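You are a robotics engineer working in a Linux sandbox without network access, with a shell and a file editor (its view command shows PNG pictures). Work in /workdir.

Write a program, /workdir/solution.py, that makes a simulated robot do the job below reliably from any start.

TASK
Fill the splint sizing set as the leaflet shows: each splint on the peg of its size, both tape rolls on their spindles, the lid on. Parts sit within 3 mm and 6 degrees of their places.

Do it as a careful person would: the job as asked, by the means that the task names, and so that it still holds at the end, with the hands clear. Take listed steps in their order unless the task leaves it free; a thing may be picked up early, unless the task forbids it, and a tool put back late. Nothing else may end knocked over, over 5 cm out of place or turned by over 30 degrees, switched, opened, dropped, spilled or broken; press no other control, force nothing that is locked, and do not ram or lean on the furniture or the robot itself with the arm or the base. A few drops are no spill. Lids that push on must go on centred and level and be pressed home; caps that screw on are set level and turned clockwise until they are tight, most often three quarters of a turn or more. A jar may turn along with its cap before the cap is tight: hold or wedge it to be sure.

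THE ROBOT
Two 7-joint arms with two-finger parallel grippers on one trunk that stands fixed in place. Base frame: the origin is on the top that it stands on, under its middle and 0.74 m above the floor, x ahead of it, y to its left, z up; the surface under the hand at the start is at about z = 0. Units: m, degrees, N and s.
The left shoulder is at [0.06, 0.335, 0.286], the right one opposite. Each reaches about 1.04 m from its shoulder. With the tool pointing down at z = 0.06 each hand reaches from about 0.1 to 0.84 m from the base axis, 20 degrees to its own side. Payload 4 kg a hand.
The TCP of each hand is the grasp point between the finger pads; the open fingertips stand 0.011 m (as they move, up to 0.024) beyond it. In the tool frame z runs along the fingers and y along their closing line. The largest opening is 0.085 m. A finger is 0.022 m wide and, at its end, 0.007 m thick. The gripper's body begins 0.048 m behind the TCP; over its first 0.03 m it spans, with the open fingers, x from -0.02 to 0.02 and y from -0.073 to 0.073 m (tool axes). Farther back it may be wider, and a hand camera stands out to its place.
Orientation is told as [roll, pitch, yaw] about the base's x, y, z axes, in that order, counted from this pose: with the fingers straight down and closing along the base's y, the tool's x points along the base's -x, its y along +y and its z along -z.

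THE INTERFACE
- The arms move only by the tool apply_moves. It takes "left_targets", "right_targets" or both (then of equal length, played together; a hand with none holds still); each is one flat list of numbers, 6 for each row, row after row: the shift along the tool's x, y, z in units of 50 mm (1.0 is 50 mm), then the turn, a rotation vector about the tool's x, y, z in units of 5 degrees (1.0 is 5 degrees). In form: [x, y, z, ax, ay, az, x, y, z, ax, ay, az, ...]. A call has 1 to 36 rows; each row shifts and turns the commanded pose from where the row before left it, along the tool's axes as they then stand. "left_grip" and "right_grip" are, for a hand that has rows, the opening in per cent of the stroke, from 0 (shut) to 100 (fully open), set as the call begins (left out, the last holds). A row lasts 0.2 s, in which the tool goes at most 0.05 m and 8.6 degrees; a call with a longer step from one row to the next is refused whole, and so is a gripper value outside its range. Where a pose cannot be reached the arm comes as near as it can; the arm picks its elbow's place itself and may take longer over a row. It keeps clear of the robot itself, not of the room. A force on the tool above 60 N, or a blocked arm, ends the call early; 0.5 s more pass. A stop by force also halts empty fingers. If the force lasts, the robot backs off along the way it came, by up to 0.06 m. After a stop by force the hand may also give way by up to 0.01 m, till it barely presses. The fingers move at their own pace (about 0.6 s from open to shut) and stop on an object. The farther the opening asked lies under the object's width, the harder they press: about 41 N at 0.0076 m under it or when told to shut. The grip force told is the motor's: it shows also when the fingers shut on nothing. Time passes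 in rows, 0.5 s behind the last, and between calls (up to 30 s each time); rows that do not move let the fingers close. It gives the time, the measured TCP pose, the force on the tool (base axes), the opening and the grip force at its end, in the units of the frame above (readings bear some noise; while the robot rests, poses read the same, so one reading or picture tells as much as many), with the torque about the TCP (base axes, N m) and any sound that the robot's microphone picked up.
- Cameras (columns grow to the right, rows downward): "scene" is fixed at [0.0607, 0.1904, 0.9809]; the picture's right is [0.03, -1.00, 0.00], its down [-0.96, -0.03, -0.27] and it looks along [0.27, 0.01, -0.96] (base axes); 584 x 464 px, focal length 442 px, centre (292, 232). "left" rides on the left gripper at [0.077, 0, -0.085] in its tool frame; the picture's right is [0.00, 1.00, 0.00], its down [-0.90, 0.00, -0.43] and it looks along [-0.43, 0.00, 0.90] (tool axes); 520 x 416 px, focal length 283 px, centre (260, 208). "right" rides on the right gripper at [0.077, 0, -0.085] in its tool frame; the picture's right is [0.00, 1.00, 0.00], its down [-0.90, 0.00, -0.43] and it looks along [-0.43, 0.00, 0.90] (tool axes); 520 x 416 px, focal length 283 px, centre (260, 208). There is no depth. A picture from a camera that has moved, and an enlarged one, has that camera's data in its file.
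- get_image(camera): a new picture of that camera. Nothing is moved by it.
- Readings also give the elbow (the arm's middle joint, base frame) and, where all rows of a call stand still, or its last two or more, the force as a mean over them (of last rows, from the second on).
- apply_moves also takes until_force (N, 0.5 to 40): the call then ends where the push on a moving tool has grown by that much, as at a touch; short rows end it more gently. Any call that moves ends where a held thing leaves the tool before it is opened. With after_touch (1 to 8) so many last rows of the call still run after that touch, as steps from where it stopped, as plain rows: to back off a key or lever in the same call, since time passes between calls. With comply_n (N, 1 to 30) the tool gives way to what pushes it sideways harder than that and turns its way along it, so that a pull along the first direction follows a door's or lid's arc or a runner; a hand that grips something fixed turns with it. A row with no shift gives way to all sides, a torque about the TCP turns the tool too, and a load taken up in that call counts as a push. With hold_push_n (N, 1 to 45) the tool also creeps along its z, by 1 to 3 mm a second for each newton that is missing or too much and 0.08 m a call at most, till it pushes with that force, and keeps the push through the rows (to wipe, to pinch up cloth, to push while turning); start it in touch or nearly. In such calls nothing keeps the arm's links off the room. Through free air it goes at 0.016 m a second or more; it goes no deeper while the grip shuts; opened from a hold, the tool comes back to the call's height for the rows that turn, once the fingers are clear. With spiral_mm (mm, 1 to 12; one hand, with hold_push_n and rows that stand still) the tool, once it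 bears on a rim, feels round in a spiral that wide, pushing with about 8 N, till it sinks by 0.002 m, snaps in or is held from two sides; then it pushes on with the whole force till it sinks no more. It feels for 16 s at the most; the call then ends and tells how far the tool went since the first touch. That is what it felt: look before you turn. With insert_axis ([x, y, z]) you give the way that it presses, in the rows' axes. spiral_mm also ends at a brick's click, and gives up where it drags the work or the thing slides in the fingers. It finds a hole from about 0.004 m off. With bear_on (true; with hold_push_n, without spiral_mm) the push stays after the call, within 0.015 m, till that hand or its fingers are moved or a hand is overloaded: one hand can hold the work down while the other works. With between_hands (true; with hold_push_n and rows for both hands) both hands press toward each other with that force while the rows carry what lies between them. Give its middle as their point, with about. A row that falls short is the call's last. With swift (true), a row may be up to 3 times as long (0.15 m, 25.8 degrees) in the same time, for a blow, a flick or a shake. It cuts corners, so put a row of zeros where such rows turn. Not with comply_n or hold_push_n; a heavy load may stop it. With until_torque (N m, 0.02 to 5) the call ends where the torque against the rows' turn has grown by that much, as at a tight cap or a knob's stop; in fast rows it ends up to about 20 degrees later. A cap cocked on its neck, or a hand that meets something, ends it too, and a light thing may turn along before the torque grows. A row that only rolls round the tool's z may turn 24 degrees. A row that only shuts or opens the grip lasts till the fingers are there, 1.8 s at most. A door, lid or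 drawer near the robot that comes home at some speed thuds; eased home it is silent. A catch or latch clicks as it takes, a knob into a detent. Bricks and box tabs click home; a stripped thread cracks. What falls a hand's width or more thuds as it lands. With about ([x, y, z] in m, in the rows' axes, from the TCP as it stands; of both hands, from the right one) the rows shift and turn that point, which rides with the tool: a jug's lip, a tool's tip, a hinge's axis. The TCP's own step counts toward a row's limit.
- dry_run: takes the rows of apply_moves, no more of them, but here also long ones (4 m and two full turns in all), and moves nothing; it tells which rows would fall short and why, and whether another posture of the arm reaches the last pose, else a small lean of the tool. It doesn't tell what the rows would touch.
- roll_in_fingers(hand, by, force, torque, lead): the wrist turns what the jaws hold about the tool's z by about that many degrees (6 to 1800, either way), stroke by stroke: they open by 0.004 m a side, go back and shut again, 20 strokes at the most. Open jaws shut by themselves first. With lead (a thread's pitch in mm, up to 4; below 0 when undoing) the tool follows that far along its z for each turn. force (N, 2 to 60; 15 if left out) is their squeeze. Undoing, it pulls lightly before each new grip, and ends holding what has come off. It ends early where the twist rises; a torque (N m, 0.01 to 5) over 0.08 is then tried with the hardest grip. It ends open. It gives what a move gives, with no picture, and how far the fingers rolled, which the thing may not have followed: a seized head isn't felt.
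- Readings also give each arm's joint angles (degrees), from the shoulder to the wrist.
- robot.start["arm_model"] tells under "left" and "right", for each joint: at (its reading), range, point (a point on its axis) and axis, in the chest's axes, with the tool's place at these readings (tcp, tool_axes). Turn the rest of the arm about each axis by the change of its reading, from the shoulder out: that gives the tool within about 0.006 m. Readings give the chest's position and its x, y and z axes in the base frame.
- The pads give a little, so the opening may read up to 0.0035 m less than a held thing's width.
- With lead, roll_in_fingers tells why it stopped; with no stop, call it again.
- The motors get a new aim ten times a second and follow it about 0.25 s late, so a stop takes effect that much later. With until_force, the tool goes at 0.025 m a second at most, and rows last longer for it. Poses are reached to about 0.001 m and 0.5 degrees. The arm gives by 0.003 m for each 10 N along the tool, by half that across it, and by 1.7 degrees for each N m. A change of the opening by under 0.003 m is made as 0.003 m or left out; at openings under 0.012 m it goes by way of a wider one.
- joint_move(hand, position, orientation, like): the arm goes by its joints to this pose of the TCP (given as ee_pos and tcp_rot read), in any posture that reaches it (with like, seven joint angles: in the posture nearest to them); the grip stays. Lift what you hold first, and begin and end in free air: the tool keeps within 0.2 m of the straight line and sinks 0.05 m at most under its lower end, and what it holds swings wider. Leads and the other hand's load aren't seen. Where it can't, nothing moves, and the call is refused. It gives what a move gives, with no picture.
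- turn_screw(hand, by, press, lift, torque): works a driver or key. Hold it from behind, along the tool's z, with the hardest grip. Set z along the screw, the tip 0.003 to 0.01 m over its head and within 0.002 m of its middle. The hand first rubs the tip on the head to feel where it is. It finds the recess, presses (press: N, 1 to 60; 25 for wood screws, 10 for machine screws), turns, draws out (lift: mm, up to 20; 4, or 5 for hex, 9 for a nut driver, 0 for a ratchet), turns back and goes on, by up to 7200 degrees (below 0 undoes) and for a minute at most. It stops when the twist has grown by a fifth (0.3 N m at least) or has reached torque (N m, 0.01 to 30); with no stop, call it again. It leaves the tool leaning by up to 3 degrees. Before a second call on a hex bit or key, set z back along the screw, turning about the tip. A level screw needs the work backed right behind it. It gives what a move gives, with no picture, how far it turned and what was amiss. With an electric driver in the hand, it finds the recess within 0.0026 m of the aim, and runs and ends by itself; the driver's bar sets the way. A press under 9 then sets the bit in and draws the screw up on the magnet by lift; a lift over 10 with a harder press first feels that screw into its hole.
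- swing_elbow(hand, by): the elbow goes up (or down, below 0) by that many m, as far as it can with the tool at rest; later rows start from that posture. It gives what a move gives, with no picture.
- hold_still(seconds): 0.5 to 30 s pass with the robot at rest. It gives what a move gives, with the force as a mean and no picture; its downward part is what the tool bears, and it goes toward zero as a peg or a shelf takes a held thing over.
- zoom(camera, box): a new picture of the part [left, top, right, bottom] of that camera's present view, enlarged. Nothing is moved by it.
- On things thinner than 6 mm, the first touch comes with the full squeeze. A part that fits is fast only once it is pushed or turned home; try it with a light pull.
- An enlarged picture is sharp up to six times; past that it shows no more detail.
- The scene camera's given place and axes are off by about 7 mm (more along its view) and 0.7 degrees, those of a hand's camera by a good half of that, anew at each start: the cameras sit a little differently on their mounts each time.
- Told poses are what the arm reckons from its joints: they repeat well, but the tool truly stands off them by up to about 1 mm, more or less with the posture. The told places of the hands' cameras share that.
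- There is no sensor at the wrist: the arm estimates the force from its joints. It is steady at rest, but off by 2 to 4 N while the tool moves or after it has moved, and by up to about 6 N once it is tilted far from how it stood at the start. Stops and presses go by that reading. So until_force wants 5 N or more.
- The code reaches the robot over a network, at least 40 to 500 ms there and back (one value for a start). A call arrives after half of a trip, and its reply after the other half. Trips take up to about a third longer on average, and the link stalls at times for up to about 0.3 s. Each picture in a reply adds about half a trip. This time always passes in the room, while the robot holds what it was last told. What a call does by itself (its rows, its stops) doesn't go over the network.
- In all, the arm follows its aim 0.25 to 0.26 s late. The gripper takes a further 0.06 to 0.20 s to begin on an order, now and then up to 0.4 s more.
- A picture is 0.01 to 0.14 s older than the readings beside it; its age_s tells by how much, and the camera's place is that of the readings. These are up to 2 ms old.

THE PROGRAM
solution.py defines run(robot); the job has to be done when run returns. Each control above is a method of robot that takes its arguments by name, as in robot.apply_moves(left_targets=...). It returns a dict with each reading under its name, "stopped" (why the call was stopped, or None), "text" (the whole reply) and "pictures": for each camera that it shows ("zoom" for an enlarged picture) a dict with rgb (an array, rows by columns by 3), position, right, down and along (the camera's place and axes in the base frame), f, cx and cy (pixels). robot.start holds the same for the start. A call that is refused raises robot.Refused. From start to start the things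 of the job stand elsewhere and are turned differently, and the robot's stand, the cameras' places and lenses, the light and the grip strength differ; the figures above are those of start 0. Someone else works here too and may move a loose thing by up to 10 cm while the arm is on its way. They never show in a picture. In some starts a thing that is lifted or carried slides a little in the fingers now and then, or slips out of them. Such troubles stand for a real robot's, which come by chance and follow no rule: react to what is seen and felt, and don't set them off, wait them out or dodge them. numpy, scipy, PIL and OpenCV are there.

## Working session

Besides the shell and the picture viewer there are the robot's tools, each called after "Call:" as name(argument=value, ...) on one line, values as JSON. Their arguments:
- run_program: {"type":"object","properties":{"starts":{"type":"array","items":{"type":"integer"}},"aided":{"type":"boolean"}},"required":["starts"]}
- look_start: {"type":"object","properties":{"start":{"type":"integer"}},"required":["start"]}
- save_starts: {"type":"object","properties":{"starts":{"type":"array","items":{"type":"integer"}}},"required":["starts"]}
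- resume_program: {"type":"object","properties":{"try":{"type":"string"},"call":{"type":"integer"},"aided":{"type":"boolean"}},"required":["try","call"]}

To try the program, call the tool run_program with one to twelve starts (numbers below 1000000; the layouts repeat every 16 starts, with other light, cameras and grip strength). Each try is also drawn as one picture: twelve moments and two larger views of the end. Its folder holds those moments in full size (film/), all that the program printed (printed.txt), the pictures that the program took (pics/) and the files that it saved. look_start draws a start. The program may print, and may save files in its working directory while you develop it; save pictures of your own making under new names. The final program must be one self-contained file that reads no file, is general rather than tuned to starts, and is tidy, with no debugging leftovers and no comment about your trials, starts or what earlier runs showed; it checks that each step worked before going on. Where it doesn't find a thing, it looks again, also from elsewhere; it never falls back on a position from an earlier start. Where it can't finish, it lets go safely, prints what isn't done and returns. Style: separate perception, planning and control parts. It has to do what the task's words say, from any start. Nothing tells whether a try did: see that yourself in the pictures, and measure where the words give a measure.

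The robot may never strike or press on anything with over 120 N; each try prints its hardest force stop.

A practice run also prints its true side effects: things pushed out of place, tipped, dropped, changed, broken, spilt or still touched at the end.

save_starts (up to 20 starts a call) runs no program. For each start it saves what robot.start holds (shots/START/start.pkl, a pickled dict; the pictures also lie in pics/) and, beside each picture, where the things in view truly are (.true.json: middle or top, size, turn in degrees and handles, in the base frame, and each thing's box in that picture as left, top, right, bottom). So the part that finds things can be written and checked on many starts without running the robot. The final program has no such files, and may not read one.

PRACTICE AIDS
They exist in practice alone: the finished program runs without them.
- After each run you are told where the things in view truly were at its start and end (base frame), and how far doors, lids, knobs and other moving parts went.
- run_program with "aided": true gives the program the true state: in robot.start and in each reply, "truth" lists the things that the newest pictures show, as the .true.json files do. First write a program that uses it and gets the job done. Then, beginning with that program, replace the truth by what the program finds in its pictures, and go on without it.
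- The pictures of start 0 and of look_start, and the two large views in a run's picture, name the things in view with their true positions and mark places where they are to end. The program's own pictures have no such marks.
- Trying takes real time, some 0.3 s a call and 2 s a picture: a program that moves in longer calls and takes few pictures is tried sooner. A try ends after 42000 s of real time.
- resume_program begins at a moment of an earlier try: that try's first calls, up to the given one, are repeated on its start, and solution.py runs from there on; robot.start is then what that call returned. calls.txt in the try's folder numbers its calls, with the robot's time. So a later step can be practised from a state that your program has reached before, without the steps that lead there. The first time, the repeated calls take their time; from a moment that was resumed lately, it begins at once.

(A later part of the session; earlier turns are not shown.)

```bash
cd /workdir && cat src/3_planning.py
```

```text
# ======================================================================================
# PLANNING
# ======================================================================================

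CRUISE = 0.1                # the hand and its load travel above everything that lies loose
PLAY = 11 * MM              # how much wider than a part the fingers open
TIP_HEIGHT = {"splint": 8 * MM, "roll": 4 * MM, "lid": 74 * MM}
SPARE = 12                  # degrees that the joints keep from their limits where the hand works
LEANS = (0, 8, -8, 16, -16, 24, -24, 32, -32, 40, -40)
CHANGE_OF_HANDS = 8         # costs are roughly seconds
SIDES = tuple(SHOULDERS)


def other_side(side):
    return SIDES[1 - SIDES.index(side)]


class Posture:
    """The elbow-up postures for some tool poses: six angles, and how far they are from their limits."""

    def __init__(self, side, tools):
        tools = np.reshape(tools, (-1, 4, 4))
        self.shoulder = SHOULDERS[side]
        self.wrist = tools[:, :3, 3] - WRIST_TO_TCP * tools[:, :3, 2]
        x, y, z = (self.wrist - self.shoulder).T
        cosine = (x * x + y * y + z * z - UPPER_ARM ** 2 - FOREARM ** 2) / (2 * UPPER_ARM * FOREARM)
        bend, swing = np.arccos(cosine.clip(-1, 1)), np.arctan2(y, x)
        stoop = np.arctan2(np.hypot(x, y), z) - np.arctan2(FOREARM * np.sin(bend), UPPER_ARM + FOREARM * np.cos(bend))
        self.elbow = self.shoulder + UPPER_ARM * Rotation.from_euler("ZY", np.c_[swing, stoop]).apply(UP)
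        forearm = Rotation.from_euler("ZY", np.c_[swing, stoop + bend])
        hand = (forearm.inv() * Rotation.from_matrix(tools[:, :3, :3] * (-1, -1, 1))).as_euler("ZYZ")
        self.angles = np.degrees(np.c_[swing, stoop, bend, hand])
        swing, stoop, bend, twirl, nod, roll = self.angles.T
        self.reach = np.min([175 - np.abs(swing), 120 - np.abs(stoop), 3 * (145 - bend), bend - 15,
                             130 - np.abs(twirl), 2 * (117 - nod), nod - 8], axis=0)
        self.spare = np.minimum(self.reach, 168 - np.abs(roll))

    def link_points(self):
        shares = np.linspace(0, 1, 8)[:, None, None]
        upper = self.shoulder + (0.3 + 0.7 * shares) * (self.elbow - self.shoulder)
        return np.concatenate([upper, self.elbow + shares * (self.wrist - self.elbow)]).swapaxes(0, 1)


def tools_at(side, angles):
    """The tool poses that rows of posture angles give."""
    swing, stoop, bend = np.radians(angles[:, :3]).T
    upper, forearm = (Rotation.from_euler("ZY", np.c_[swing, a]) for a in (stoop, stoop + bend))
    tools = np.tile(np.eye(4), (len(angles), 1, 1))
    tools[:, :3, :3] = (forearm * Rotation.from_euler("ZYZ", angles[:, 3:], degrees=True)).as_matrix() * (-1, -1, 1)
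    tools[:, :3, 3] = (SHOULDERS[side] + UPPER_ARM * upper.apply(UP) + FOREARM * forearm.apply(UP)
                       + WRIST_TO_TCP * tools[:, :3, 2])
    return tools


def arm_solids(side, tool, elbow, opening):
    wrist = carry(tool, -WRIST_TO_TCP * UP)
    return placed(hand_shape(round(opening / MM)), tool) + [
        rod(elbow, wrist, LINK_RADIUS), rod(SHOULDERS[side], elbow, LINK_RADIUS)]


def surface_points(solids, spacing):
    """Points spread over the surfaces of solids."""
    points = []
    for solid in (solid for solid in solids if not solid.flat):
        for corners in solid.points[ConvexHull(solid.points).simplices]:
            n = int(np.linalg.norm(corners - np.roll(corners, 1, 0), axis=1).max() / spacing) + 1
            points.append(np.array([(i, j, n - i - j) for i in range(n + 1) for j in range(n + 1 - i)]) @ corners / n)
    points = np.concatenate(points)
    thinned = points[np.unique(np.round(points / spacing), axis=0, return_index=True)[1]]
    return np.concatenate([thinned] + [solid.points for solid in solids if len(solid.points) < 20])


@lru_cache(maxsize=None)
def hand_points(opening_mm):
    shape = hand_shape(opening_mm)
    return np.concatenate([surface_points(shape[0:2] + shape[3:5], 5 * MM),
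                           surface_points(shape[2:3] + shape[5:], 16 * MM)])


def body_points(opening, part=None, hold=None):
    """Points of the hand, and of what it holds, in the tool frame."""
    points = hand_points(round(opening / MM))
    if part is None:
        return points
    return np.concatenate([points, carry(hold, surface_points(part.shape[:1], 12 * MM))])


def lowest(tools, points):
    tools = np.asarray(tools)
    return (tools[..., 2, :3] @ points.T).min(-1) + tools[..., 2, 3]


def lifted(tool, points, height=CRUISE):
    """The tool raised straight up until its lowest point is at a height."""
    return shifted(tool, UP * max(0.0, height - lowest(tool, points)))


def drawn_back(tool, points):
    """The tool drawn back along its own axis to where it travels and its camera has a good view."""
    return tool @ frame(-UP * max(0.085, (CRUISE - lowest(tool, points)) / -tool[2, 2]))


def step_sizes(tools):
    """Shift and turn from each pose to the next."""
    turns = Rotation.from_matrix(tools[:-1, :3, :3].swapaxes(1, 2) @ tools[1:, :3, :3]).magnitude()
    return np.linalg.norm(np.diff(tools[:, :3, 3], axis=0), axis=1), np.degrees(turns)


def line(start, goal, step=0.035):
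    """Poses after `start` on a straight line to `goal`."""
    (length,), (angle,) = step_sizes(np.array([start, goal]))
    count = int(max(length / step, angle / 7)) + 1
    turn = Rotation.from_matrix(goal[:3, :3] @ start[:3, :3].T).as_rotvec()
    return [shifted(twist(start[:3, 3], share * turn) @ shifted(start, -start[:3, 3]), share * (goal - start)[:3, 3])
            for share in np.arange(1, count + 1) / count]


def arc(side, start, goal, roll, points, height, bulge=0.0):
    """Poses from one to another by evenly turning joints, kept above a height and bowed outwards."""
    ends = Posture(side, [start, goal]).angles
    if roll is not None:
        ends[0, 5] = roll + wrap(ends[0, 5] - roll)
    lows = lowest([start, goal], points)

    def sample(count):
        shares = np.linspace(0, 1, count + 1)
        angles = ends[0] + shares[:, None] * (ends[1] - ends[0])
        tools = tools_at(side, angles)
        outward = np.c_[np.cos(np.radians(angles[:, 0])), np.sin(np.radians(angles[:, 0]))]
        tools[:, :2, 3] += bulge * np.sin(np.pi * shares)[:, None] * outward
        tools[:, 2, 3] += np.maximum(lows[0] + shares * (lows[1] - lows[0]), height) - lowest(tools, points)
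        return tools

    lengths, angles = step_sizes(sample(40))
    middle = sample(int(40 * max(lengths.max() / 0.04, angles.max() / 8)) + 1)
    rise = line(start, middle[0]) if height > lows[0] + MM else []
    sink = line(middle[-1], goal) if height > lows[1] + MM else [goal]
    return rise + list(middle[1:]) + sink


def grasp_pose(part, pose, yaw, lean):
    """Tool pose that has the pads on a part's wall and the fingertips clear of what it rests on."""
    behind_tip = 12 * MM
    corner = behind_tip * np.cos(np.radians(lean)) + 11 * MM * abs(np.sin(np.radians(lean)))
    if tilt_of(pose) < 20:
        point = carry(pose, UP * (TIP_HEIGHT[part.kind] + corner))
    else:
        point = carry(pose, UP * max(4 * MM + corner, 0.4 * part.height))
        point[2] += max(0.0, 2.5 * MM + corner - part.width / 2)
    return tool_pose(point, yaw, lean) @ frame(UP * (behind_tip - fingertip(part.width)))


def folded(side, swing):
    """The tool high up by its own shoulder, its camera turned outwards."""
    return tool_pose(SHOULDERS[side] + 0.3 * heading(swing) + 0.11 * UP, swing + 180)


def aimed(target, distance, yaw, lean):
    """Tool pose whose camera has a target a little above the middle of its picture."""
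    sight = np.array([-np.sin(np.radians(21)), 0, np.cos(np.radians(21))])
    return tool_pose(target, yaw, lean) @ frame(-CAMERA_IN_TOOL - distance * sight)


class Obstacles:
    """What one arm has to keep clear of, each thing with a margin for how well its place is known."""

    def __init__(self, world, side, other_arm, without=()):
        self.side = side
        wall = [] if world.leaflet is None else [BEHIND_LEAFLET.at(world.leaflet)]
        self.tall = [solid for solid in world.fixtures() + wall + other_arm if solid is not ARM_BASES[side]]
        seated = [part for part in world.parts if part.seated]
        loose = [part for part in world.parts if not part.seated]
        groups = [(world.fixtures() + wall, 10 * MM), (other_arm, 25 * MM),
                  (world.part_solids(seated + list(without)), 3 * MM),
                  (world.stand_solids() + world.part_solids(loose + list(without)), 0.5 * MM)]
        self.solids = [(solid, margin) for solids, margin in groups for solid in solids]

    def gaps(self, tools, points):
        """For each tool pose, how much room the points and the arm's links have beyond the margins."""
        tools = np.reshape(tools, (-1, 4, 4))
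        cloud = points @ tools[:, :3, :3].swapaxes(1, 2) + tools[:, None, :3, 3]
        low, high = cloud.min((0, 1)) - 0.05, cloud.max((0, 1)) + 0.05
        gaps = cloud[..., 2].min(1) + 3 * MM
        for solid, margin in self.solids:
            if (solid.points.min(0) < high).all() and (solid.points.max(0) > low).all():
                gaps = np.minimum(gaps, solid.distance(cloud, margin + 0.02).min(1) - margin)
        links = Posture(self.side, tools).link_points()
        for solid in self.tall:
            gaps = np.minimum(gaps, solid.distance(links, 0.1).min(1) - LINK_RADIUS - 15 * MM)
        return gaps

    def access(self, tool, points):
        """Least room at a pose, straight above it and back along its axis; negative if out of reach."""
        ends = (lifted(tool, points, CRUISE + 0.02), drawn_back(tool, points))
        if Posture(self.side, [tool, *ends]).spare.min() < SPARE:
            return -1.0
        gap = self.gaps(tool, points)[0]
        if gap < 0:
            return gap
        sweep = [shifted(tool, share * (end - tool)[:3, 3]) for end in ends for share in (0.12, 0.3, 0.6, 1)]
        return min(gap, self.gaps(sweep, points).min())

    def hide(self, eye, target):
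        sight = target + np.linspace(0.03, 0.9, 50)[:, None] * (eye - target)
        return any(solid.distance(sight).min() < 8 * MM for solid, _ in self.solids)


@dataclass
class Transfer:
    """Which hand takes a part how, and where to. `spin` turns the part on its seat; None is no seat."""
    side: str
    grasp: np.ndarray
    goal: np.ndarray
    spin: float = None


class Planner:
    """Chooses viewpoints, grasps and paths for one arm at a time, while the other is parked."""

    def __init__(self, world):
        self.world = world
        self.parking = {}
        self.refused = []

    def obstacles(self, side, without=(), other_arm=None):
        if other_arm is None:
            other, tool = other_side(side), self.parking[other_side(side)]
            other_arm = arm_solids(other, tool, Posture(other, tool).elbow[0], STROKE)
        return Obstacles(self.world, side, other_arm, without)

    def allowed(self, side, tool):
        """False near a pose that the arm has failed to reach."""
        steps = (step_sizes(np.array([tool, pose])) for refused, pose in self.refused if refused == side)
        return not any(length < 0.04 and angle < 12 for length, angle in steps)

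    def choose_parking(self):
        """For each arm a folded pose that it can swing to, as far as may be from the work."""
        work = np.array([pose[:2, 3] for pose in [self.world.stand] + [part.pose for part in self.world.parts]
                         if pose is not None] + [(0, 0)])
        swings = np.arange(-100, 101, 10)
        for side, shoulder in SHOULDERS.items():
            tools = [folded(side, swing) for swing in swings]
            stretches, _ = ndimage.label(Obstacles(self.world, side, []).gaps(tools, body_points(STROKE)) > 15 * MM)
            inward = np.argmin(np.abs(swings + 50 * np.sign(shoulder[1])) + 1000 * (stretches == 0))
            distances = np.array([np.linalg.norm(work - tool[:2, 3], axis=1).min() for tool in tools])
            merits = np.minimum(distances, 0.35) - np.abs(swings) / 5000 + (stretches == stretches[inward])
            self.parking[side] = tools[np.argmax(merits)]

    def route(self, obstacles, start, goal, roll, points):
        """The lowest clear path between two poses, if need be with the arm folded on the way; or None."""
        first, last = (folded(obstacles.side, swing) for swing in Posture(obstacles.side, [start, goal]).angles[:, 0])
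        for stops in ([goal], [last, goal], [first, goal], [first, last, goal]):
            legs = [self.leg(obstacles, a, b, roll if a is start else None, points)
                    for a, b in zip([start] + stops, stops)]
            if all(legs):
                return sum(legs, [])
        return None

    @staticmethod
    def leg(obstacles, start, goal, roll, points):
        side = obstacles.side
        need = min(8 * MM, obstacles.gaps([start, goal], points).min() - MM)
        reach = min(3, Posture(side, [start, goal]).reach.min() - 1)
        for height, bulge in itertools.product((CRUISE, 0.15, 0.22, 0.3, 0.38), (0, 0.08, -0.08)):
            tools = arc(side, start, goal, roll, points, height, bulge)
            if Posture(side, tools).reach.min() >= reach and all(
                    obstacles.gaps(tools[k::4], points).min() >= need for k in range(min(4, len(tools)))):
                return tools
        return None

    @staticmethod
    def effort(side, start, goals):
        """Rough seconds from a pose to each of some others."""
        return np.abs(Posture(side, goals).angles - Posture(side, start).angles).max(1) / 40

    def viewpoints(self, target, distance, starts, active, seen_from=(), subject=None):
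        """Yields (side, tool) that show a target, the handiest first, from other sides than `seen_from`."""
        options = []
        grid = list(itertools.product(range(0, 360, 15), (6, 18, 30, -6, -18, -30), (0, 0.06, 0.13)))
        tools = np.array([aimed(target, distance + farther, yaw, lean) for yaw, lean, farther in grid])
        sights = carry_each(tools, CAMERA_IN_TOOL) - target
        costs = np.array([abs(lean - 8) * (0.15 if lean > 0 else 0.35) + 45 * farther for _, lean, farther in grid])
        for earlier in seen_from:
            angle = np.abs(wrap(np.degrees(np.arctan2(sights[:, 1], sights[:, 0])) - earlier))
            costs += 0.4 * np.maximum(0, 110 - angle)
        for side, start in starts.items():
            total = costs + self.effort(side, start, tools) + CHANGE_OF_HANDS * (side != active)
            options += [(total[k], side, k) for k in np.flatnonzero(Posture(side, tools).spare >= SPARE)]
        obstacles = {side: self.obstacles(side) for side in starts}
        blockers = self.obstacles(active, [subject])
        points = body_points(STROKE)
        for _, side, k in sorted(options):
            if (lowest(tools[k], points) >= CRUISE and self.allowed(side, tools[k])
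                    and obstacles[side].gaps(tools[k], points)[0] > 8 * MM
                    and (subject is None or not blockers.hide(target + sights[k], target))):
                yield side, tools[k]

    def transfer(self, part, starts, active):
        """Takes a part to its seat if one grasp will do, else to a free spot from where one may."""
        if part.upright:
            spins = {"splint": [0], "roll": range(0, 360, 6), "lid": [0, 180]}[part.kind]
            goals = [(self.world.seat_of(part, spin), spin) for spin in spins]
            direct = self.best_transfer(part, self.grasps(part, LEANS[:7]), goals, starts, active)
            if direct is not None:
                return direct
        spots = self.free_spots(part)
        for lying in [False] + [True] * (not part.upright):
            leans = LEANS if part.upright or lying else (45, -45, 53, -53, 37, -37)
            for spot in spots:
                goals = [(resting_pose(part, spot, yaw) if lying else frame(spot, yaw), None)
                         for yaw in range(0, 360, 20)]
                if lying:
                    goals = self.turned_handy(part, goals)
                relay = self.best_transfer(part, self.grasps(part, leans), goals, starts, active)
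                if relay is not None:
                    return relay
        return None

    def grasps(self, part, leans):
        """Leans and tool poses to take a part by."""
        if not part.upright:
            yaws = np.degrees(np.arctan2(part.pose[1, 2], part.pose[0, 2])) + np.array([0, 180])
        elif part.kind == "lid":
            yaws, leans = yaw_of(part.pose) + np.array([0, 180]), leans[:7]
        else:
            yaws = yaw_of(part.pose) + np.arange(0, 360, 6)
        return [(lean, grasp_pose(part, part.pose, yaw, lean)) for lean in leans for yaw in yaws]

    def turned_handy(self, part, goals):
        """Those lying poses from which an arm could stand the part up."""
        def handy(pose):
            yaw = np.degrees(np.arctan2(pose[1, 2], pose[0, 2]))
            tools = [grasp_pose(part, pose, yaw, 45), grasp_pose(part, pose, yaw + 180, -45)]
            return any(obstacles.access(tool, points) > 3 * MM for obstacles in rooms for tool in tools)

        rooms, points = [self.obstacles(side, [part]) for side in SIDES], body_points(part.width + PLAY)
        return [goal for goal in goals if handy(goal[0])]

    def best_transfer(self, part, grasps, goals, starts, active):
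        """Of all pairs of grasp and goal, the one with the most room for the least effort."""
        if not goals:
            return None
        picks = np.array([tool for _, tool in grasps])
        puts = np.array([goal for goal, _ in goals])[None] @ (inverse(part.pose) @ picks)[:, None]
        options = []
        for side, start in starts.items():
            before, after = Posture(side, picks), Posture(side, puts)
            costs = self.effort(side, start, picks) + [0.8 * abs(lean) for lean, _ in grasps]
            turning = np.abs(after.angles.reshape(len(picks), -1, 6) - before.angles[:, None]).max(2) / 40
            spare = np.minimum(after.spare.reshape(len(picks), -1), before.spare[:, None])
            costs = costs[:, None] + turning + CHANGE_OF_HANDS * (side != active) + 0.2 * np.maximum(0, 25 - spare)
            feasible = (spare >= SPARE) & (puts[..., 2, 2] < -0.5)
            options += [(costs[i, j], side, i, j) for i, j in np.argwhere(feasible)]
        obstacles = {side: self.obstacles(side, [part]) for side in starts}
        points, known = body_points(part.width + PLAY), {}

        def room(side, tool):
            key = side, tuple(np.round(tool[:3].ravel(), 3))
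            if key not in known:
                known[key] = obstacles[side].access(tool, points) if self.allowed(side, tool) else -1.0
            return known[key]

        best, least = None, np.inf
        for cost, side, i, j in sorted(options):
            if cost >= least:
                break
            if (first := room(side, picks[i])) > 0 and (second := room(side, puts[i, j])) > 0:
                cost += sum(14 * max(0, 1 - gap / (5 * MM)) for gap in (first, second))
                if cost < least:
                    best, least = Transfer(side, picks[i], *goals[j]), cost
        return best

    def set_down(self, side, start, part, hold):
        """A pose on the table where a hand can leave the part that it holds, or None."""
        obstacles, points = self.obstacles(side, [part]), body_points(part.width + PLAY)
        lying = tilt_of(tool_pose((0, 0, 0), 0) @ hold) > 55 and part.kind != "lid"
        for spot in self.free_spots(part, 20):
            goals = [resting_pose(part, spot, yaw) if lying else frame(spot, yaw) for yaw in range(0, 360, 20)]
            tools = np.array(goals) @ inverse(hold)
            for k in np.argsort(self.effort(side, start, tools)):
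                if obstacles.access(tools[k], points) > 0:
                    return goals[k]
        return None

    def free_spots(self, part, count=6):
        """Bare places on the table, well within reach of an arm that also reaches the part's seat."""
        spots, seat = self.world.bare, self.world.seat_of(part)[:3, 3]
        size = 0.15 if part.kind == "lid" else 0.03
        solids = self.world.solids([part]) + [BEHIND_LEAFLET.at(self.world.leaflet)] * (self.world.leaflet is not None)
        room = np.min([solid.distance(spots + 0.012 * UP, 0.3) for solid in solids], axis=0) - size
        awkward = np.min([np.abs(np.linalg.norm(spots[:, :2] - shoulder[:2], axis=1) - 0.45)
                          + 2 * max(0, abs(np.linalg.norm(seat[:2] - shoulder[:2]) - 0.48) - 0.2)
                          for shoulder in SHOULDERS.values()], axis=0)
        distance = np.linalg.norm(spots - part.middle, axis=1)
        costs = np.maximum(awkward, 0.08) + 3 * np.maximum(0, 0.09 - room) + 0.2 * distance + (distance < 0.05)
        chosen = []
        for k in np.argsort(costs):
            if len(chosen) < count and room[k] > 0.02 and all(np.linalg.norm(spots[k] - c) > 0.1 for c in chosen):
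                chosen.append(spots[k])
        return chosen
```

```bash
cd /workdir && cat src/4_control.py
```

```text
# ======================================================================================
# CONTROL
# ======================================================================================

SQUEEZE = 4.5 * MM          # how far under a part's width the fingers are told to close
TOUCH = 8.0                 # newtons that count as a touch
ROWS_PER_CALL = 36
ATTEMPTS = 10               # transfers that one part may take
SEAT_SHIFT, SEAT_TURN = 2.2 * MM, 3.5


class Setback(Exception):
    """A step has not worked out: the part is looked at again and the step is planned anew."""


class Arm:
    """One arm with its camera: sends poses to it as rows and keeps its readings."""

    def __init__(self, robot, side):
        self.robot, self.side, self.camera = robot, side, Camera()
        self.note(robot.start)
        self.aim = self.tool
        self.load = None
        self.hold = None

    def note(self, reply):
        side = self.side
        self.tool = frame(reply[f"{side}_ee_pos"])
        self.tool[:3, :3] = Rotation.from_euler("xyz", reply[f"{side}_tcp_rot"], degrees=True).as_matrix()
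        self.tool = self.tool @ TOOL_DOWN
        self.opening = reply[f"{side}_gripper_width"]
        self.squeeze = reply[f"{side}_grasp_force"]
        self.elbow = np.array(reply[f"{side}_elbow"])
        self.roll = reply[f"{side}_joint angles"][6] * np.sign(SHOULDERS[side][1])

    def command(self, control, **arguments):
        try:
            return control(**arguments)
        except self.robot.Refused as refusal:
            raise Setback(f"the robot refused a call ({refusal})") from None

    def rows(self, tools):
        rows = []
        for before, after in zip([self.aim, *tools], tools):
            step = inverse(before) @ after
            rows += [*step[:3, 3] / 0.05, *Rotation.from_matrix(step[:3, :3]).as_rotvec(degrees=True) / 5]
        return {f"{self.side}_targets": [round(float(value), 6) for value in rows]}

    def reaches(self, tools):
        return "would fall short" not in self.command(self.robot.dry_run, **self.rows(tools))["text"]

    def follow(self, tools, opening=None, **guard):
        """Moves through some poses; returns why the move was stopped, or None."""
        grip = {} if opening is None else {f"{self.side}_grip": float(np.clip(100 * opening / STROKE, 0, 100))}
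        reply = self.command(self.robot.apply_moves, **self.rows(tools), **grip, **guard)
        self.note(reply)
        (length,), (angle,) = step_sizes(np.array([self.tool, tools[-1]]))
        self.aim = self.tool if reply["stopped"] or length > 0.9 * MM or angle > 0.6 else tools[-1]
        return reply["stopped"]

    def glide(self, goal, step=0.035):
        if reason := self.follow(line(self.aim, goal, step)):
            raise Setback(f"the {self.side} arm was stopped ({reason})")

    def feel_towards(self, goal, force=TOUCH):
        """Moves gently, slowest at the end, until a touch; returns how far short of the goal it is."""
        way = (self.aim - goal)[:3, 3]
        length = np.linalg.norm(way)
        near = shifted(goal, way * min(1.0, 8 * MM / length))
        self.follow(line(self.aim, near, max(4 * MM, length / 28)) + line(near, goal, 1.5 * MM), until_force=force)
        return (self.tool - goal)[:3, 3] @ way / length

    def set_opening(self, opening):
        self.follow([self.aim], opening)

    def raise_elbow(self):
        """Brings the elbow back to the posture that the planner reckons with."""
        if np.linalg.norm(self.elbow - Posture(self.side, self.tool).elbow[0]) > 0.05:
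            self.note(self.command(self.robot.swing_elbow, hand=self.side, by=0.3))

    @property
    def solids(self):
        return arm_solids(self.side, self.tool, self.elbow, self.opening)

    @property
    def gripping(self):
        return self.squeeze > 5 and self.opening > self.load.width - SQUEEZE + 0.7 * MM


class Robot:
    """Both arms and the cameras: one arm works while the other is parked."""

    def __init__(self, robot, planner):
        self.robot, self.planner = robot, planner
        self.arms = {side: Arm(robot, side) for side in SIDES}
        self.scene_camera = Camera()
        self.active = self.arms[SIDES[0]]

    def view_of(self, picture, arm=None):
        solids = [solid for other in self.arms.values() if other is not arm for solid in other.solids]
        if arm is None:
            return View(picture, self.scene_camera, solids)
        return View(picture, arm.camera, solids + arm.solids[:7] + arm.solids[-1:])

    def look(self, arm=None):
        """A new picture from a hand's camera, or from the scene camera."""
        name = "scene" if arm is None else arm.side
        return self.view_of(self.robot.get_image(camera=name)["pictures"][name], arm)

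    def zoom(self, arm, wide, point, radius):
        """An enlarged picture round a point of the present view."""
        half = wide.size / 2 * np.clip(2 * radius * wide.scale(point) / wide.size[1], 1 / 6, 0.8)
        centre = np.clip(wide.project(point), half, wide.size - half)
        box = [int(value) for value in (*(centre - half), *(centre + half))]
        return self.view_of(self.robot.zoom(camera=arm.side, box=box)["pictures"]["zoom"], arm)

    def starts(self):
        return {side: arm.aim for side, arm in self.arms.items()}

    def travel(self, arm, goal, opening=None):
        """Takes an arm to a pose by a clear path, once the other arm is out of its way."""
        self.park(self.arms[other_side(arm.side)])
        self.active = arm
        self.drive(arm, goal, opening)

    def park(self, arm):
        goal = self.planner.parking[arm.side]
        if np.linalg.norm((arm.aim - goal)[:3, 3]) > 0.02:
            self.drive(arm, goal)

    def drive(self, arm, goal, opening=None):
        other = self.arms[other_side(arm.side)]
        obstacles = self.planner.obstacles(arm.side, [arm.load], other.solids)
        points = body_points(max(arm.opening, opening or 0), arm.load, arm.hold)
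        path = self.planner.route(obstacles, arm.aim, goal, arm.roll, points) or []
        for tools in np.array_split(path, len(path) // 24 + 1):
            if not len(tools) or not arm.reaches(tools):
                arm.raise_elbow()
                if not len(tools) or not arm.reaches(tools):
                    self.planner.refused.append((arm.side, goal))
                    raise Setback(f"the {arm.side} arm has no way there")
            if reason := arm.follow(tools, opening):
                raise Setback(f"the {arm.side} arm was stopped ({reason})")
        arm.raise_elbow()

    def go_and_face(self, target, distance, seen_from=(), subject=None, only=None):
        """Aims a hand's camera at a target; returns that arm."""
        for _ in range(4):
            starts = self.starts() if only is None else {only.side: only.aim}
            choice = next(self.planner.viewpoints(target, distance, starts, (only or self.active).side,
                                                  seen_from, subject), None)
            if choice is None:
                break
            try:
                self.travel(self.arms[choice[0]], choice[1], 0.06)
                return self.active
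            except Setback:
                self.planner.refused.append(choice)
        raise Setback("there is no viewpoint to be had")


def bearing(view, point):
    """The side from which a view shows a point."""
    x, y, _ = view.eye - point
    return np.degrees(np.arctan2(y, x))


class Looking:
    """Moves the cameras about and keeps the world up to date."""

    def __init__(self, robot, world):
        self.robot, self.world = robot, world
        self.recent = []

    def survey(self):
        """Each hand looks all round from on high; from that the large things and the parts are placed."""
        robot, world, views = self.robot, self.world, []
        for height, rolls, lean in ((0.38, (135, 45, -45, -135), 0), (0.45, (150, 75, 0, -75, -150), 12)):
            for arm in robot.arms.values():
                position = (*arm.aim[:2, 3], height)
                swing = Posture(arm.side, arm.aim).angles[0, 0]
                arm.glide(shifted(arm.aim, UP * (height - arm.aim[2, 3])))
                for roll in np.copysign(1, arm.roll) * np.array(rolls):
                    goal = tool_pose(position, swing + 180 - roll, lean)
                    arm.follow(arc(arm.side, arm.aim, goal, arm.roll, body_points(STROKE), 0))
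                    views.append(robot.look(arm))
                arm.raise_elbow()
            views.append(robot.look())
            for camera in {view.camera for view in views}:
                camera.learn_table([view for view in views if view.camera is camera])
            votes = Votes(views)
            world.stand, world.lid.pose = find_stand(votes, world), find_lid(votes)
            world.leaflet = find_leaflet(votes, world)
            if all(pose is not None for pose in (world.stand, world.lid.pose, world.leaflet)):
                break
        world.cartons, world.bare = votes.cartons(), votes.bare_table()
        if world.stand is None or world.leaflet is None:
            raise Setback("the stand or the leaflet is nowhere to be seen")
        for part in world.parts[:-1]:
            part.pose = next((match.pose for match in candidates(views, part, world)), None)
        self.recent = views

    def picture(self, arm, subject=None):
        """A new picture; the parts in it, but for the subject, are noted on the way."""
        view = self.robot.look(arm)
        self.recent = self.recent[-11:] + [view]
        track_parts(view, self.world, subject)
        return view

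    def calibrate(self, arm):
        """Learns how a hand's camera sits from views of the stand from three sides."""
        views, poses = [], []
        for _ in range(9):
            middle = carry(self.world.stand, UP * PLATE_TOP)
            self.robot.go_and_face(middle, 0.25, [bearing(view, middle) for view in views], only=arm)
            view = self.picture(arm)
            fit = fit_stand([view], self.world, reach=4 * MM, search=14 * MM, free=True)
            if fit.support < 0.6 or (poses and apart(fit.pose, poses[0]) > 0.014):
                self.world.stand = self.seek_stand(arm)
                views, poses = [], []
                continue
            views.append(view)
            poses.append(fit.pose)
            if len(views) == 3:
                self.world.stand = calibrate_mount(arm.camera, views, poses)
                return
        raise Setback("the stand cannot be made out")

    def overview(self, target, only=None):
        """Yields wide views of a place from several sides."""
        seen_from = []
        for _ in range(3):
            view = self.picture(self.robot.go_and_face(target, 0.38, seen_from, only=only))
            seen_from.append(bearing(view, target))
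            yield view

    def seek_stand(self, arm):
        """The stand's pose after it has been moved."""
        views = []
        for view in self.overview(self.world.stand[:3, 3], arm):
            views.append(view)
            if (guess := find_stand(Votes(views), self.world)) is not None:
                fit = fit_stand([view], self.world, guess, 4 * MM, 12 * MM, free=not arm.camera.calibrated)
                if fit.support > 0.6:
                    return frame((*fit.pose[:2, 3], 0), yaw_of(fit.pose))
        raise Setback("the stand cannot be found")

    def check_stand(self, arm, view):
        """Refines the stand's pose from a view; False if it is plainly not there any more."""
        load = [] if arm.load in (None, self.world.lid) else placed(arm.load.shape[:1], arm.tool @ arm.hold)
        for search in (0, 12 * MM):
            fit = fit_stand([view], self.world, search=search, blockers=load)
            if fit.seen < 0.15:
                return True
            if fit.support > 0.6:
                self.world.stand = frame((*fit.pose[:2, 3], 0), yaw_of(fit.pose))
                return True
        return False

    def locate(self, part):
        """Measures a part from close by, and searches for it if it is not where it was."""
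        if part.pose is not None and self.inspect(part):
            return
        last, rejected = part.pose, []
        for views in self.search_views(last):
            for pose in self.guesses(views, part)[:3]:
                if all(apart(pose, other) > 0.02 for other in rejected):
                    part.pose = pose
                    if self.inspect(part):
                        return
                    rejected.append(pose)
            part.pose = None
        raise Setback(f"the {part.name} cannot be found")

    def guesses(self, views, part):
        if part.kind == "lid":
            return [pose for pose in [find_lid(Votes(views))] if pose is not None]
        return [match.pose for match in candidates(views, part, self.world, fallen=True)]

    def search_views(self, last):
        """Yields fresh sets of views, first of where a part was last, then of the whole table."""
        yield self.recent[-1:] + [self.robot.look()]
        centre = (self.world.stand if last is None else last)[:3, 3] * (1, 1, 0)
        targets = [centre]
        for spot in sorted(self.world.bare, key=lambda spot: np.linalg.norm(spot - centre)):
            if all(np.linalg.norm(spot - other) > 0.28 for other in targets):
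                targets.append(spot)
        for target in targets:
            try:
                for view in itertools.islice(self.overview(target), 3 if target is centre else 2):
                    yield [view]
            except Setback:
                continue
            yield [self.robot.look()]

    def inspect(self, part):
        """Looks at a part from close by, from more sides if its window does not show. False if it is not there."""
        seen_from, scores, arm = [], np.zeros(360), self.robot.active
        for attempt in range(4):
            if attempt or not self.faces(arm, part):
                arm = self.robot.go_and_face(part.middle, 0.24 + 0.07 * (part.kind == "lid"), seen_from, part)
                if not arm.camera.calibrated:
                    self.calibrate(arm)
                    self.robot.go_and_face(part.middle, 0.24 + 0.07 * (part.kind == "lid"), seen_from, part, arm)
            before, view = part.pose, self.measure(arm, part)
            if view is None:
                return False
            if part.kind != "splint" or not part.upright:
                return True
            if apart(before, part.pose) > 4 * MM:
                scores[:] = 0
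            scores += self.spin_evidence(view, part)
            if (spin := best_spin(scores)) is not None:
                part.pose = frame(part.pose[:3, 3], spin)
                break
            seen_from.append(bearing(view, part.middle))
        return True

    def spin_evidence(self, view, part):
        others = self.world.part_solids(without=[part, self.world.lid])
        return spin_scores(view, part, frame(part.pose[:3, 3]), others)

    @staticmethod
    def faces(arm, part):
        """Whether a hand's camera has a part close in front of it already."""
        x, y, z = carry(inverse(arm.tool), part.middle)
        return arm.camera.calibrated and np.hypot(x, y) < 0.02 and 0.06 < z < 0.2

    def measure(self, arm, part):
        """Updates a part's pose from where the hand is; returns the close view, or None if it is not there."""
        world, wide = self.world, self.picture(arm, part)
        mounted = world.on_stand(part)
        if part.kind == "lid":
            close = self.robot.zoom(arm, wide, carry(part.pose, UP * LID_TOP), 0.055)
            fit = fit_lid([wide, close], world, part.pose, search=12 * MM, free=mounted)
        elif mounted:
            if not self.check_stand(arm, wide):
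                world.stand = self.seek_stand(arm)
                part.pose = world.seat_of(part)
                return self.measure(self.robot.go_and_face(part.middle, 0.24, subject=part, only=arm), part)
            close = self.robot.zoom(arm, wide, part.middle, 0.04)
            fit = fit_on_post(close, part, world)
        else:
            matches = candidates([wide], part, world) or candidates([wide], part, world, fallen=True)
            match = min(matches, key=lambda match: apart(match.pose, part.pose), default=None)
            if match is None or apart(match.pose, part.pose) > 0.15:
                return None
            close = self.robot.zoom(arm, wide, match.middle, 0.045)
            fit = fit_resting(close, part, world, frame(match.pose[:3, 3], yaw_of(part.pose))
                              if tilt_of(match.pose) < 20 else match.pose)
            if fit.support < 0.75:
                fits = [fit_resting(close, part, world, match.pose) for match in sightings(close, part, world, True)[:4]]
                fit = max([fit] + fits, key=lambda fit: fit.support)
        if fit.support < 0.45 or fit.seen < 0.3 or colour_share(close, part, fit.pose) < 0.3:
            return None
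        part.pose = fit.pose
        return close


class Handling:
    """Picks parts up, carries them and puts them down, checking each step."""

    def __init__(self, robot, looking, planner, world):
        self.robot, self.looking, self.planner, self.world = robot, looking, planner, world

    def transfer(self, part):
        """One move of a part: to its seat, or to a spot from where it can be taken better."""
        plan = self.planner.transfer(part, self.robot.starts(), self.robot.active.side)
        if plan is None:
            raise Setback(f"no hand can take the {part.name}")
        arm = self.robot.arms[plan.side]
        if not arm.camera.calibrated:
            self.looking.calibrate(arm)
        self.pick(arm, part, plan.grasp)
        if plan.spin is None:
            self.put_down(arm, plan.goal)
        else:
            self.put_on_stand(arm, plan.spin)

    def pick(self, arm, part, grasp):
        opening, before = part.width + PLAY, part.pose
        points = body_points(opening)
        self.robot.travel(arm, drawn_back(grasp, points), opening)
        view = self.looking.measure(arm, part)
        if view is None or apart(before, part.pose) > 5 * MM or abs(tilt_of(before) - tilt_of(part.pose)) > 20:
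            raise Setback(f"the {part.name} is not where it was")
        if part.kind == "lid" or not part.upright:
            grasp = part.pose @ inverse(before) @ grasp
        else:
            grasp = shifted(grasp, (part.pose - before)[:3, 3] * (1, 1, 0))
            part.pose = frame(part.pose[:3, 3], yaw_of(before))
        if self.planner.obstacles(arm.side, [part]).access(grasp, points) < -1.5 * MM:
            raise Setback(f"something is in the way at the {part.name}")
        if not arm.reaches(line(arm.aim, grasp)):
            self.planner.refused.append((arm.side, grasp))
            raise Setback(f"the {part.name} is out of reach this way")
        arm.glide(grasp @ frame(-UP * (part.height - TIP_HEIGHT[part.kind] + 0.012)))
        if arm.feel_towards(grasp) > 3 * MM:
            raise Setback(f"the fingers met something at the {part.name}")
        arm.set_opening(part.width - SQUEEZE)
        arm.load, arm.hold = part, inverse(arm.tool) @ part.pose
        arm.hold[1, 3] = 0.0
        if not arm.gripping or arm.opening > part.width + 3 * MM:
            arm.load = None
            arm.set_opening(opening)
            raise Setback(f"the fingers have missed the {part.name}")
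        part.seated = False
        self.check_hold(arm, self.robot.look(arm))
        points = body_points(part.width, part, arm.hold)
        arm.glide(shifted(arm.aim, UP * 0.035), 8 * MM)
        arm.glide(lifted(arm.aim, points))

    def check_hold(self, arm, wide):
        """Measures where the held part sits in the fingers."""
        part = arm.load
        close = self.robot.zoom(arm, wide, arm.tool[:3, 3] + 8 * MM * arm.tool[:3, 2], 0.045)
        fit = fit_held([close], part, arm.tool, arm.hold)
        if not arm.gripping:
            raise Setback(f"the {part.name} has slipped out")
        return fit

    def hover(self, arm, goal):
        """Carries the held part over a goal; returns the picture taken there."""
        part = arm.load
        points = body_points(part.width, part, arm.hold)
        self.robot.travel(arm, lifted(goal @ inverse(arm.hold), points))
        part.pose = arm.tool @ arm.hold
        view = self.looking.picture(arm, part)
        self.check_hold(arm, view)
        return view

    def put_on_stand(self, arm, spin):
        part, world = arm.load, self.world
        points = body_points(part.width + PLAY)
        for _ in range(4):
            planned = world.seat_of(part, spin)
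            if self.planner.obstacles(arm.side, [part]).access(planned @ inverse(arm.hold), points) < -2 * MM:
                break
            if not self.looking.check_stand(arm, self.hover(arm, planned)):
                break
            goal = world.seat_of(part, spin)
            if apart(goal, planned) > 5 * MM:
                continue
            clear = 0.085 - LEDGE if part.kind == "lid" else PEG_TOP - PLATE_TOP + 6 * MM
            if self.lower(arm, goal, clear) < (3 * MM if part.kind == "lid" else 8 * MM):
                return self.let_go(arm, goal)
            arm.glide(lifted(arm.aim, body_points(part.width, part, arm.hold)), 0.015)
        raise Setback(f"the {part.name} does not go on")

    def put_down(self, arm, goal):
        self.hover(arm, goal)
        if self.lower(arm, goal, 0.03) > 6 * MM:
            raise Setback(f"something lies where the {arm.load.name} was to go")
        self.let_go(arm, goal)

    def lower(self, arm, goal, clear):
        """Lowers the held part until it rests; returns how far above its goal that is."""
        tool, beyond = goal @ inverse(arm.hold), 2 * MM
        arm.glide(shifted(tool, UP * (arm.aim - tool)[2, 3]))
        arm.glide(shifted(tool, UP * clear), 0.02)
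        return arm.feel_towards(shifted(tool, -UP * beyond)) - beyond

    def let_go(self, arm, pose):
        part, arm.load = arm.load, None
        part.pose = pose
        arm.set_opening(part.width + PLAY)
        arm.glide(drawn_back(arm.aim, body_points(part.width + PLAY)), 0.02)

    def recover(self):
        """After a setback: the hand comes up, and what it still holds goes down on a free spot."""
        arm = self.robot.active
        if arm.load is not None and not arm.gripping:
            arm.load.pose = frame(carry(arm.tool, arm.hold[:3, 3]) * (1, 1, 0))
            arm.load = None
        points = body_points(arm.opening, arm.load, arm.hold)
        if lowest(arm.aim, points) < CRUISE - 5 * MM:
            arm.follow(line(arm.aim, lifted(arm.aim, points), 0.015))
        if arm.load is not None:
            arm.load.pose = arm.tool @ arm.hold
            goal = self.planner.set_down(arm.side, arm.aim, arm.load, arm.hold)
            if goal is None:
                raise Setback(f"there is no room to put the {arm.load.name} down")
            self.put_down(arm, goal)


class Job:
    """The steps of the leaflet, each repeated until the pictures show that it is done."""

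    def __init__(self, robot):
        self.world = World()
        self.planner = Planner(self.world)
        self.robot = Robot(robot, self.planner)
        self.looking = Looking(self.robot, self.world)
        self.handling = Handling(self.robot, self.looking, self.planner, self.world)

    def in_place(self, part):
        error = inverse(self.world.seat_of(part)) @ part.pose
        period = {"splint": 360, "roll": 1, "lid": 180}[part.kind]
        return (np.linalg.norm(error[:3, 3]) < SEAT_SHIFT and tilt_of(error) < SEAT_TURN
                and abs(wrap(yaw_of(error), period)) < SEAT_TURN)

    def seat(self, part):
        """Works on one part until it is seen in its place."""
        for _ in range(ATTEMPTS):
            try:
                self.handling.recover()
                self.looking.locate(part)
                if self.in_place(part):
                    part.seated = True
                    return
                self.handling.transfer(part)
            except Setback as setback:
                print(f"{part.name}: {setback}")

    def run(self):
        self.looking.survey()
        self.planner.choose_parking()
        for part in self.world.parts:
            self.seat(part)


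def run(robot):
    job = Job(robot)
    try:
        job.run()
    except Setback as setback:
        print(f"Stopped: {setback}")
    left = [part.name for part in job.world.parts if not part.seated]
    print("Not done: " + ", ".join(left) if left else "The set is filled and closed.")
```

```bash
cd /workdir && cat dev.py tl.py; ls; ls runs
```

```text
# ---------------- DEV LAYER ----------------
import time as _time, sys as _sys
np.set_printoptions(precision=1, suppress=True, linewidth=200)
_T=[0.0]; _N=[0]; _LOG=open('dev.txt','w'); _ROBOT=[None]
def _log(*a): print(f'[{_T[0]:.0f}s c{_N[0]}]',*a,file=_LOG,flush=True)
def _p(pose): return 'None' if pose is None else f'{pose[:3,3]*1e3} y{yaw_of(pose):.1f} t{tilt_of(pose):.1f}'
class _Spy:
    def __init__(s,r): s._r=r; s.start=r.start; s.Refused=r.Refused
    def __getattr__(s,n):
        f=getattr(s._r,n)
        def g(**k):
            try: r=f(**k)
            except s._r.Refused as e: _log('REFUSED',n,e); raise
            _N[0]+=1; _T[0]=r.get('t',_T[0]) or _T[0]
            if r.get('stopped'): _log('  stop:',n,r['stopped'][:160])
            if n=='dry_run' and 'every row' not in r['text']: _log('  dry:',r['text'][:400])
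            return r
        return g
def _wrap(owner,name,show):
    f=owner[name] if isinstance(owner,dict) else getattr(owner,name)
    def g(*a,**k):
        try: r=f(*a,**k)
        except Setback as e: _log('  !!',name,e); raise
        m=show(r,*a,**k)
        if m: _log(name,m)
        return r
    if isinstance(owner,dict): owner[name]=g
    else: setattr(owner,name,g)
_G=globals()
_f=lambda r:f'{_p(r.pose)} sup {r.support:.2f} seen {r.seen:.2f}'
_wrap(_G,'fit_stand',lambda r,*a,**k:_f(r))
_wrap(_G,'fit_lid',lambda r,*a,**k:_f(r))
_wrap(_G,'fit_resting',lambda r,v,p,*a:p.colour+' '+_f(r))
_wrap(_G,'fit_on_post',lambda r,v,p,w:p.colour+f' d{(r.pose-w.seat_of(p))[:3,3]*1e3} sup {r.support:.2f} seen {r.seen:.2f} col {colour_share(v,p,r.pose):.2f}')
def _held(r,vs,p,tool,hold,*a,**k):
    h=inverse(tool)@r.pose; m=UP*p.height/2 if p.kind!='lid' else UP*.082
    return f'{p.colour} d{(carry(h,m)-carry(hold,m))*1e3} rot{Rotation.from_matrix(h[:3,:3]@hold[:3,:3].T).as_rotvec(degrees=True)} sup {r.support:.2f} seen {r.seen:.2f} col {colour_share(vs[-1],p,r.pose):.2f}'
_wrap(_G,'fit_held',_held)
_wrap(_G,'best_spin',lambda r,s:f'{None if r is None else round(wrap(r),1)} max {s.max():.1f}')
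_wrap(_G,'calibrate_mount',lambda r,c,*a:f'{c.mount[:3,3]*1e3} {Rotation.from_matrix(c.mount[:3,:3]).as_rotvec(degrees=True)*10}/10 {_p(r)}')
_wrap(Planner,'transfer',lambda r,s,p,*a:f'== {p.name} '+('None' if r is None else f'{r.side} yaw {yaw_of(r.grasp):.0f} lean {lean_of(r.grasp):.0f} spin {r.spin} goal {_p(r.goal)}'))
_wrap(Looking,'survey',lambda r,s:' '.join([_p(s.world.stand),'leaf',_p(s.world.leaflet)]+[p.colour+str(None if p.pose is None else (p.pose[:2,3]*1e3).round()) for p in s.world.parts]))
_wrap(Arm,'feel_towards',lambda r,s,g,*a,**k:f'short {r*1e3:.1f} err{(s.tool-g)[:3,3]*1e3}')
_wrap(Arm,'set_opening',lambda r,s,o:f'{o*1e3:.1f} -> {s.opening*1e3:.1f} F {s.squeeze}')
_wrap(Robot,'drive',lambda r,s,a,g,*b:f'{a.side} {(g[:3,3]*1e3).round()} y{yaw_of(g):.0f} l{lean_of(g):.0f} roll {a.roll:.0f} elb {np.linalg.norm(a.elbow-Posture(a.side,a.tool).elbow[0])*1e3:.0f}'+(f' w {a.opening*1e3:.1f} F {a.squeeze}' if a.load else ''))
_wrap(Job,'in_place',lambda r,s,p:f'{p.name} {r} {_p(inverse(s.world.seat_of(p))@p.pose)}' if s.world.on_stand(p) else '')
_run=run
def run(robot):
    t=_time.process_time(); _run(_Spy(robot)); _log('END cpu',round(_time.process_time()-t))
import json,glob,time,sys,pickle,numpy as np
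from PIL import Image
import solution as S
np.set_printoptions(precision=4,suppress=True,linewidth=170)
def pic(f):
    j=json.load(open(f[:-4]+'.json'));j['rgb']=np.array(Image.open(f).convert('RGB'));return j
def toolof(p):
    c=S.View(p,S.Camera()).told;a=np.radians(25.53);M=np.eye(4);M[:3,:3]=np.array([[0,1,0],[-np.cos(a),0,-np.sin(a)],[-np.sin(a),0,np.cos(a)]]).T;M[:3,3]=S.CAMERA_IN_TOOL
    return c@np.linalg.inv(M)
def view(p,cam,hand=True,w=85):
    if isinstance(p,str): p=pic(p)
    return S.View(p,cam,S.placed(S.hand_shape(w)[:7],toolof(p)) if hand else ())
def truth(s): return json.load(open(f'/workdir/shots/{s%16}/pics/000_scene.true.json'))['things']
def overlay(v,solids,sc=2):
    import cv2
    im=cv2.resize(v.smooth.clip(0,255).astype(np.uint8),None,fx=sc,fy=sc,interpolation=cv2.INTER_CUBIC)
    for s in solids: cv2.polylines(im,[np.round((v.outline(s)+.5)*sc-.5).astype(np.int32)],True,(255,0,255),1)
    return im
__pycache__
build.sh
dev.py
dev.txt
kin0.py
mont.py
o1.txt
o2.txt
off.py
pics
runs
shots
solution.py
src
start0
t1.py
t10.py
t11.py
t12.py
t13.py
t2.py
t3.py
t4.py
t5.py
t6.py
t7.py
t8.py
t9.py
tl.py
v
xlib.py
002_start1
003_start5
004_start5
005_start5
006_start1
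007_start1
008_start1
009_start0
009_start10
009_start11
009_start12
009_start15
009_start2
009_start3
009_start5
009_start6
009_start7
009_start8
009_start9
010_start1
011_start1
012_start1
```

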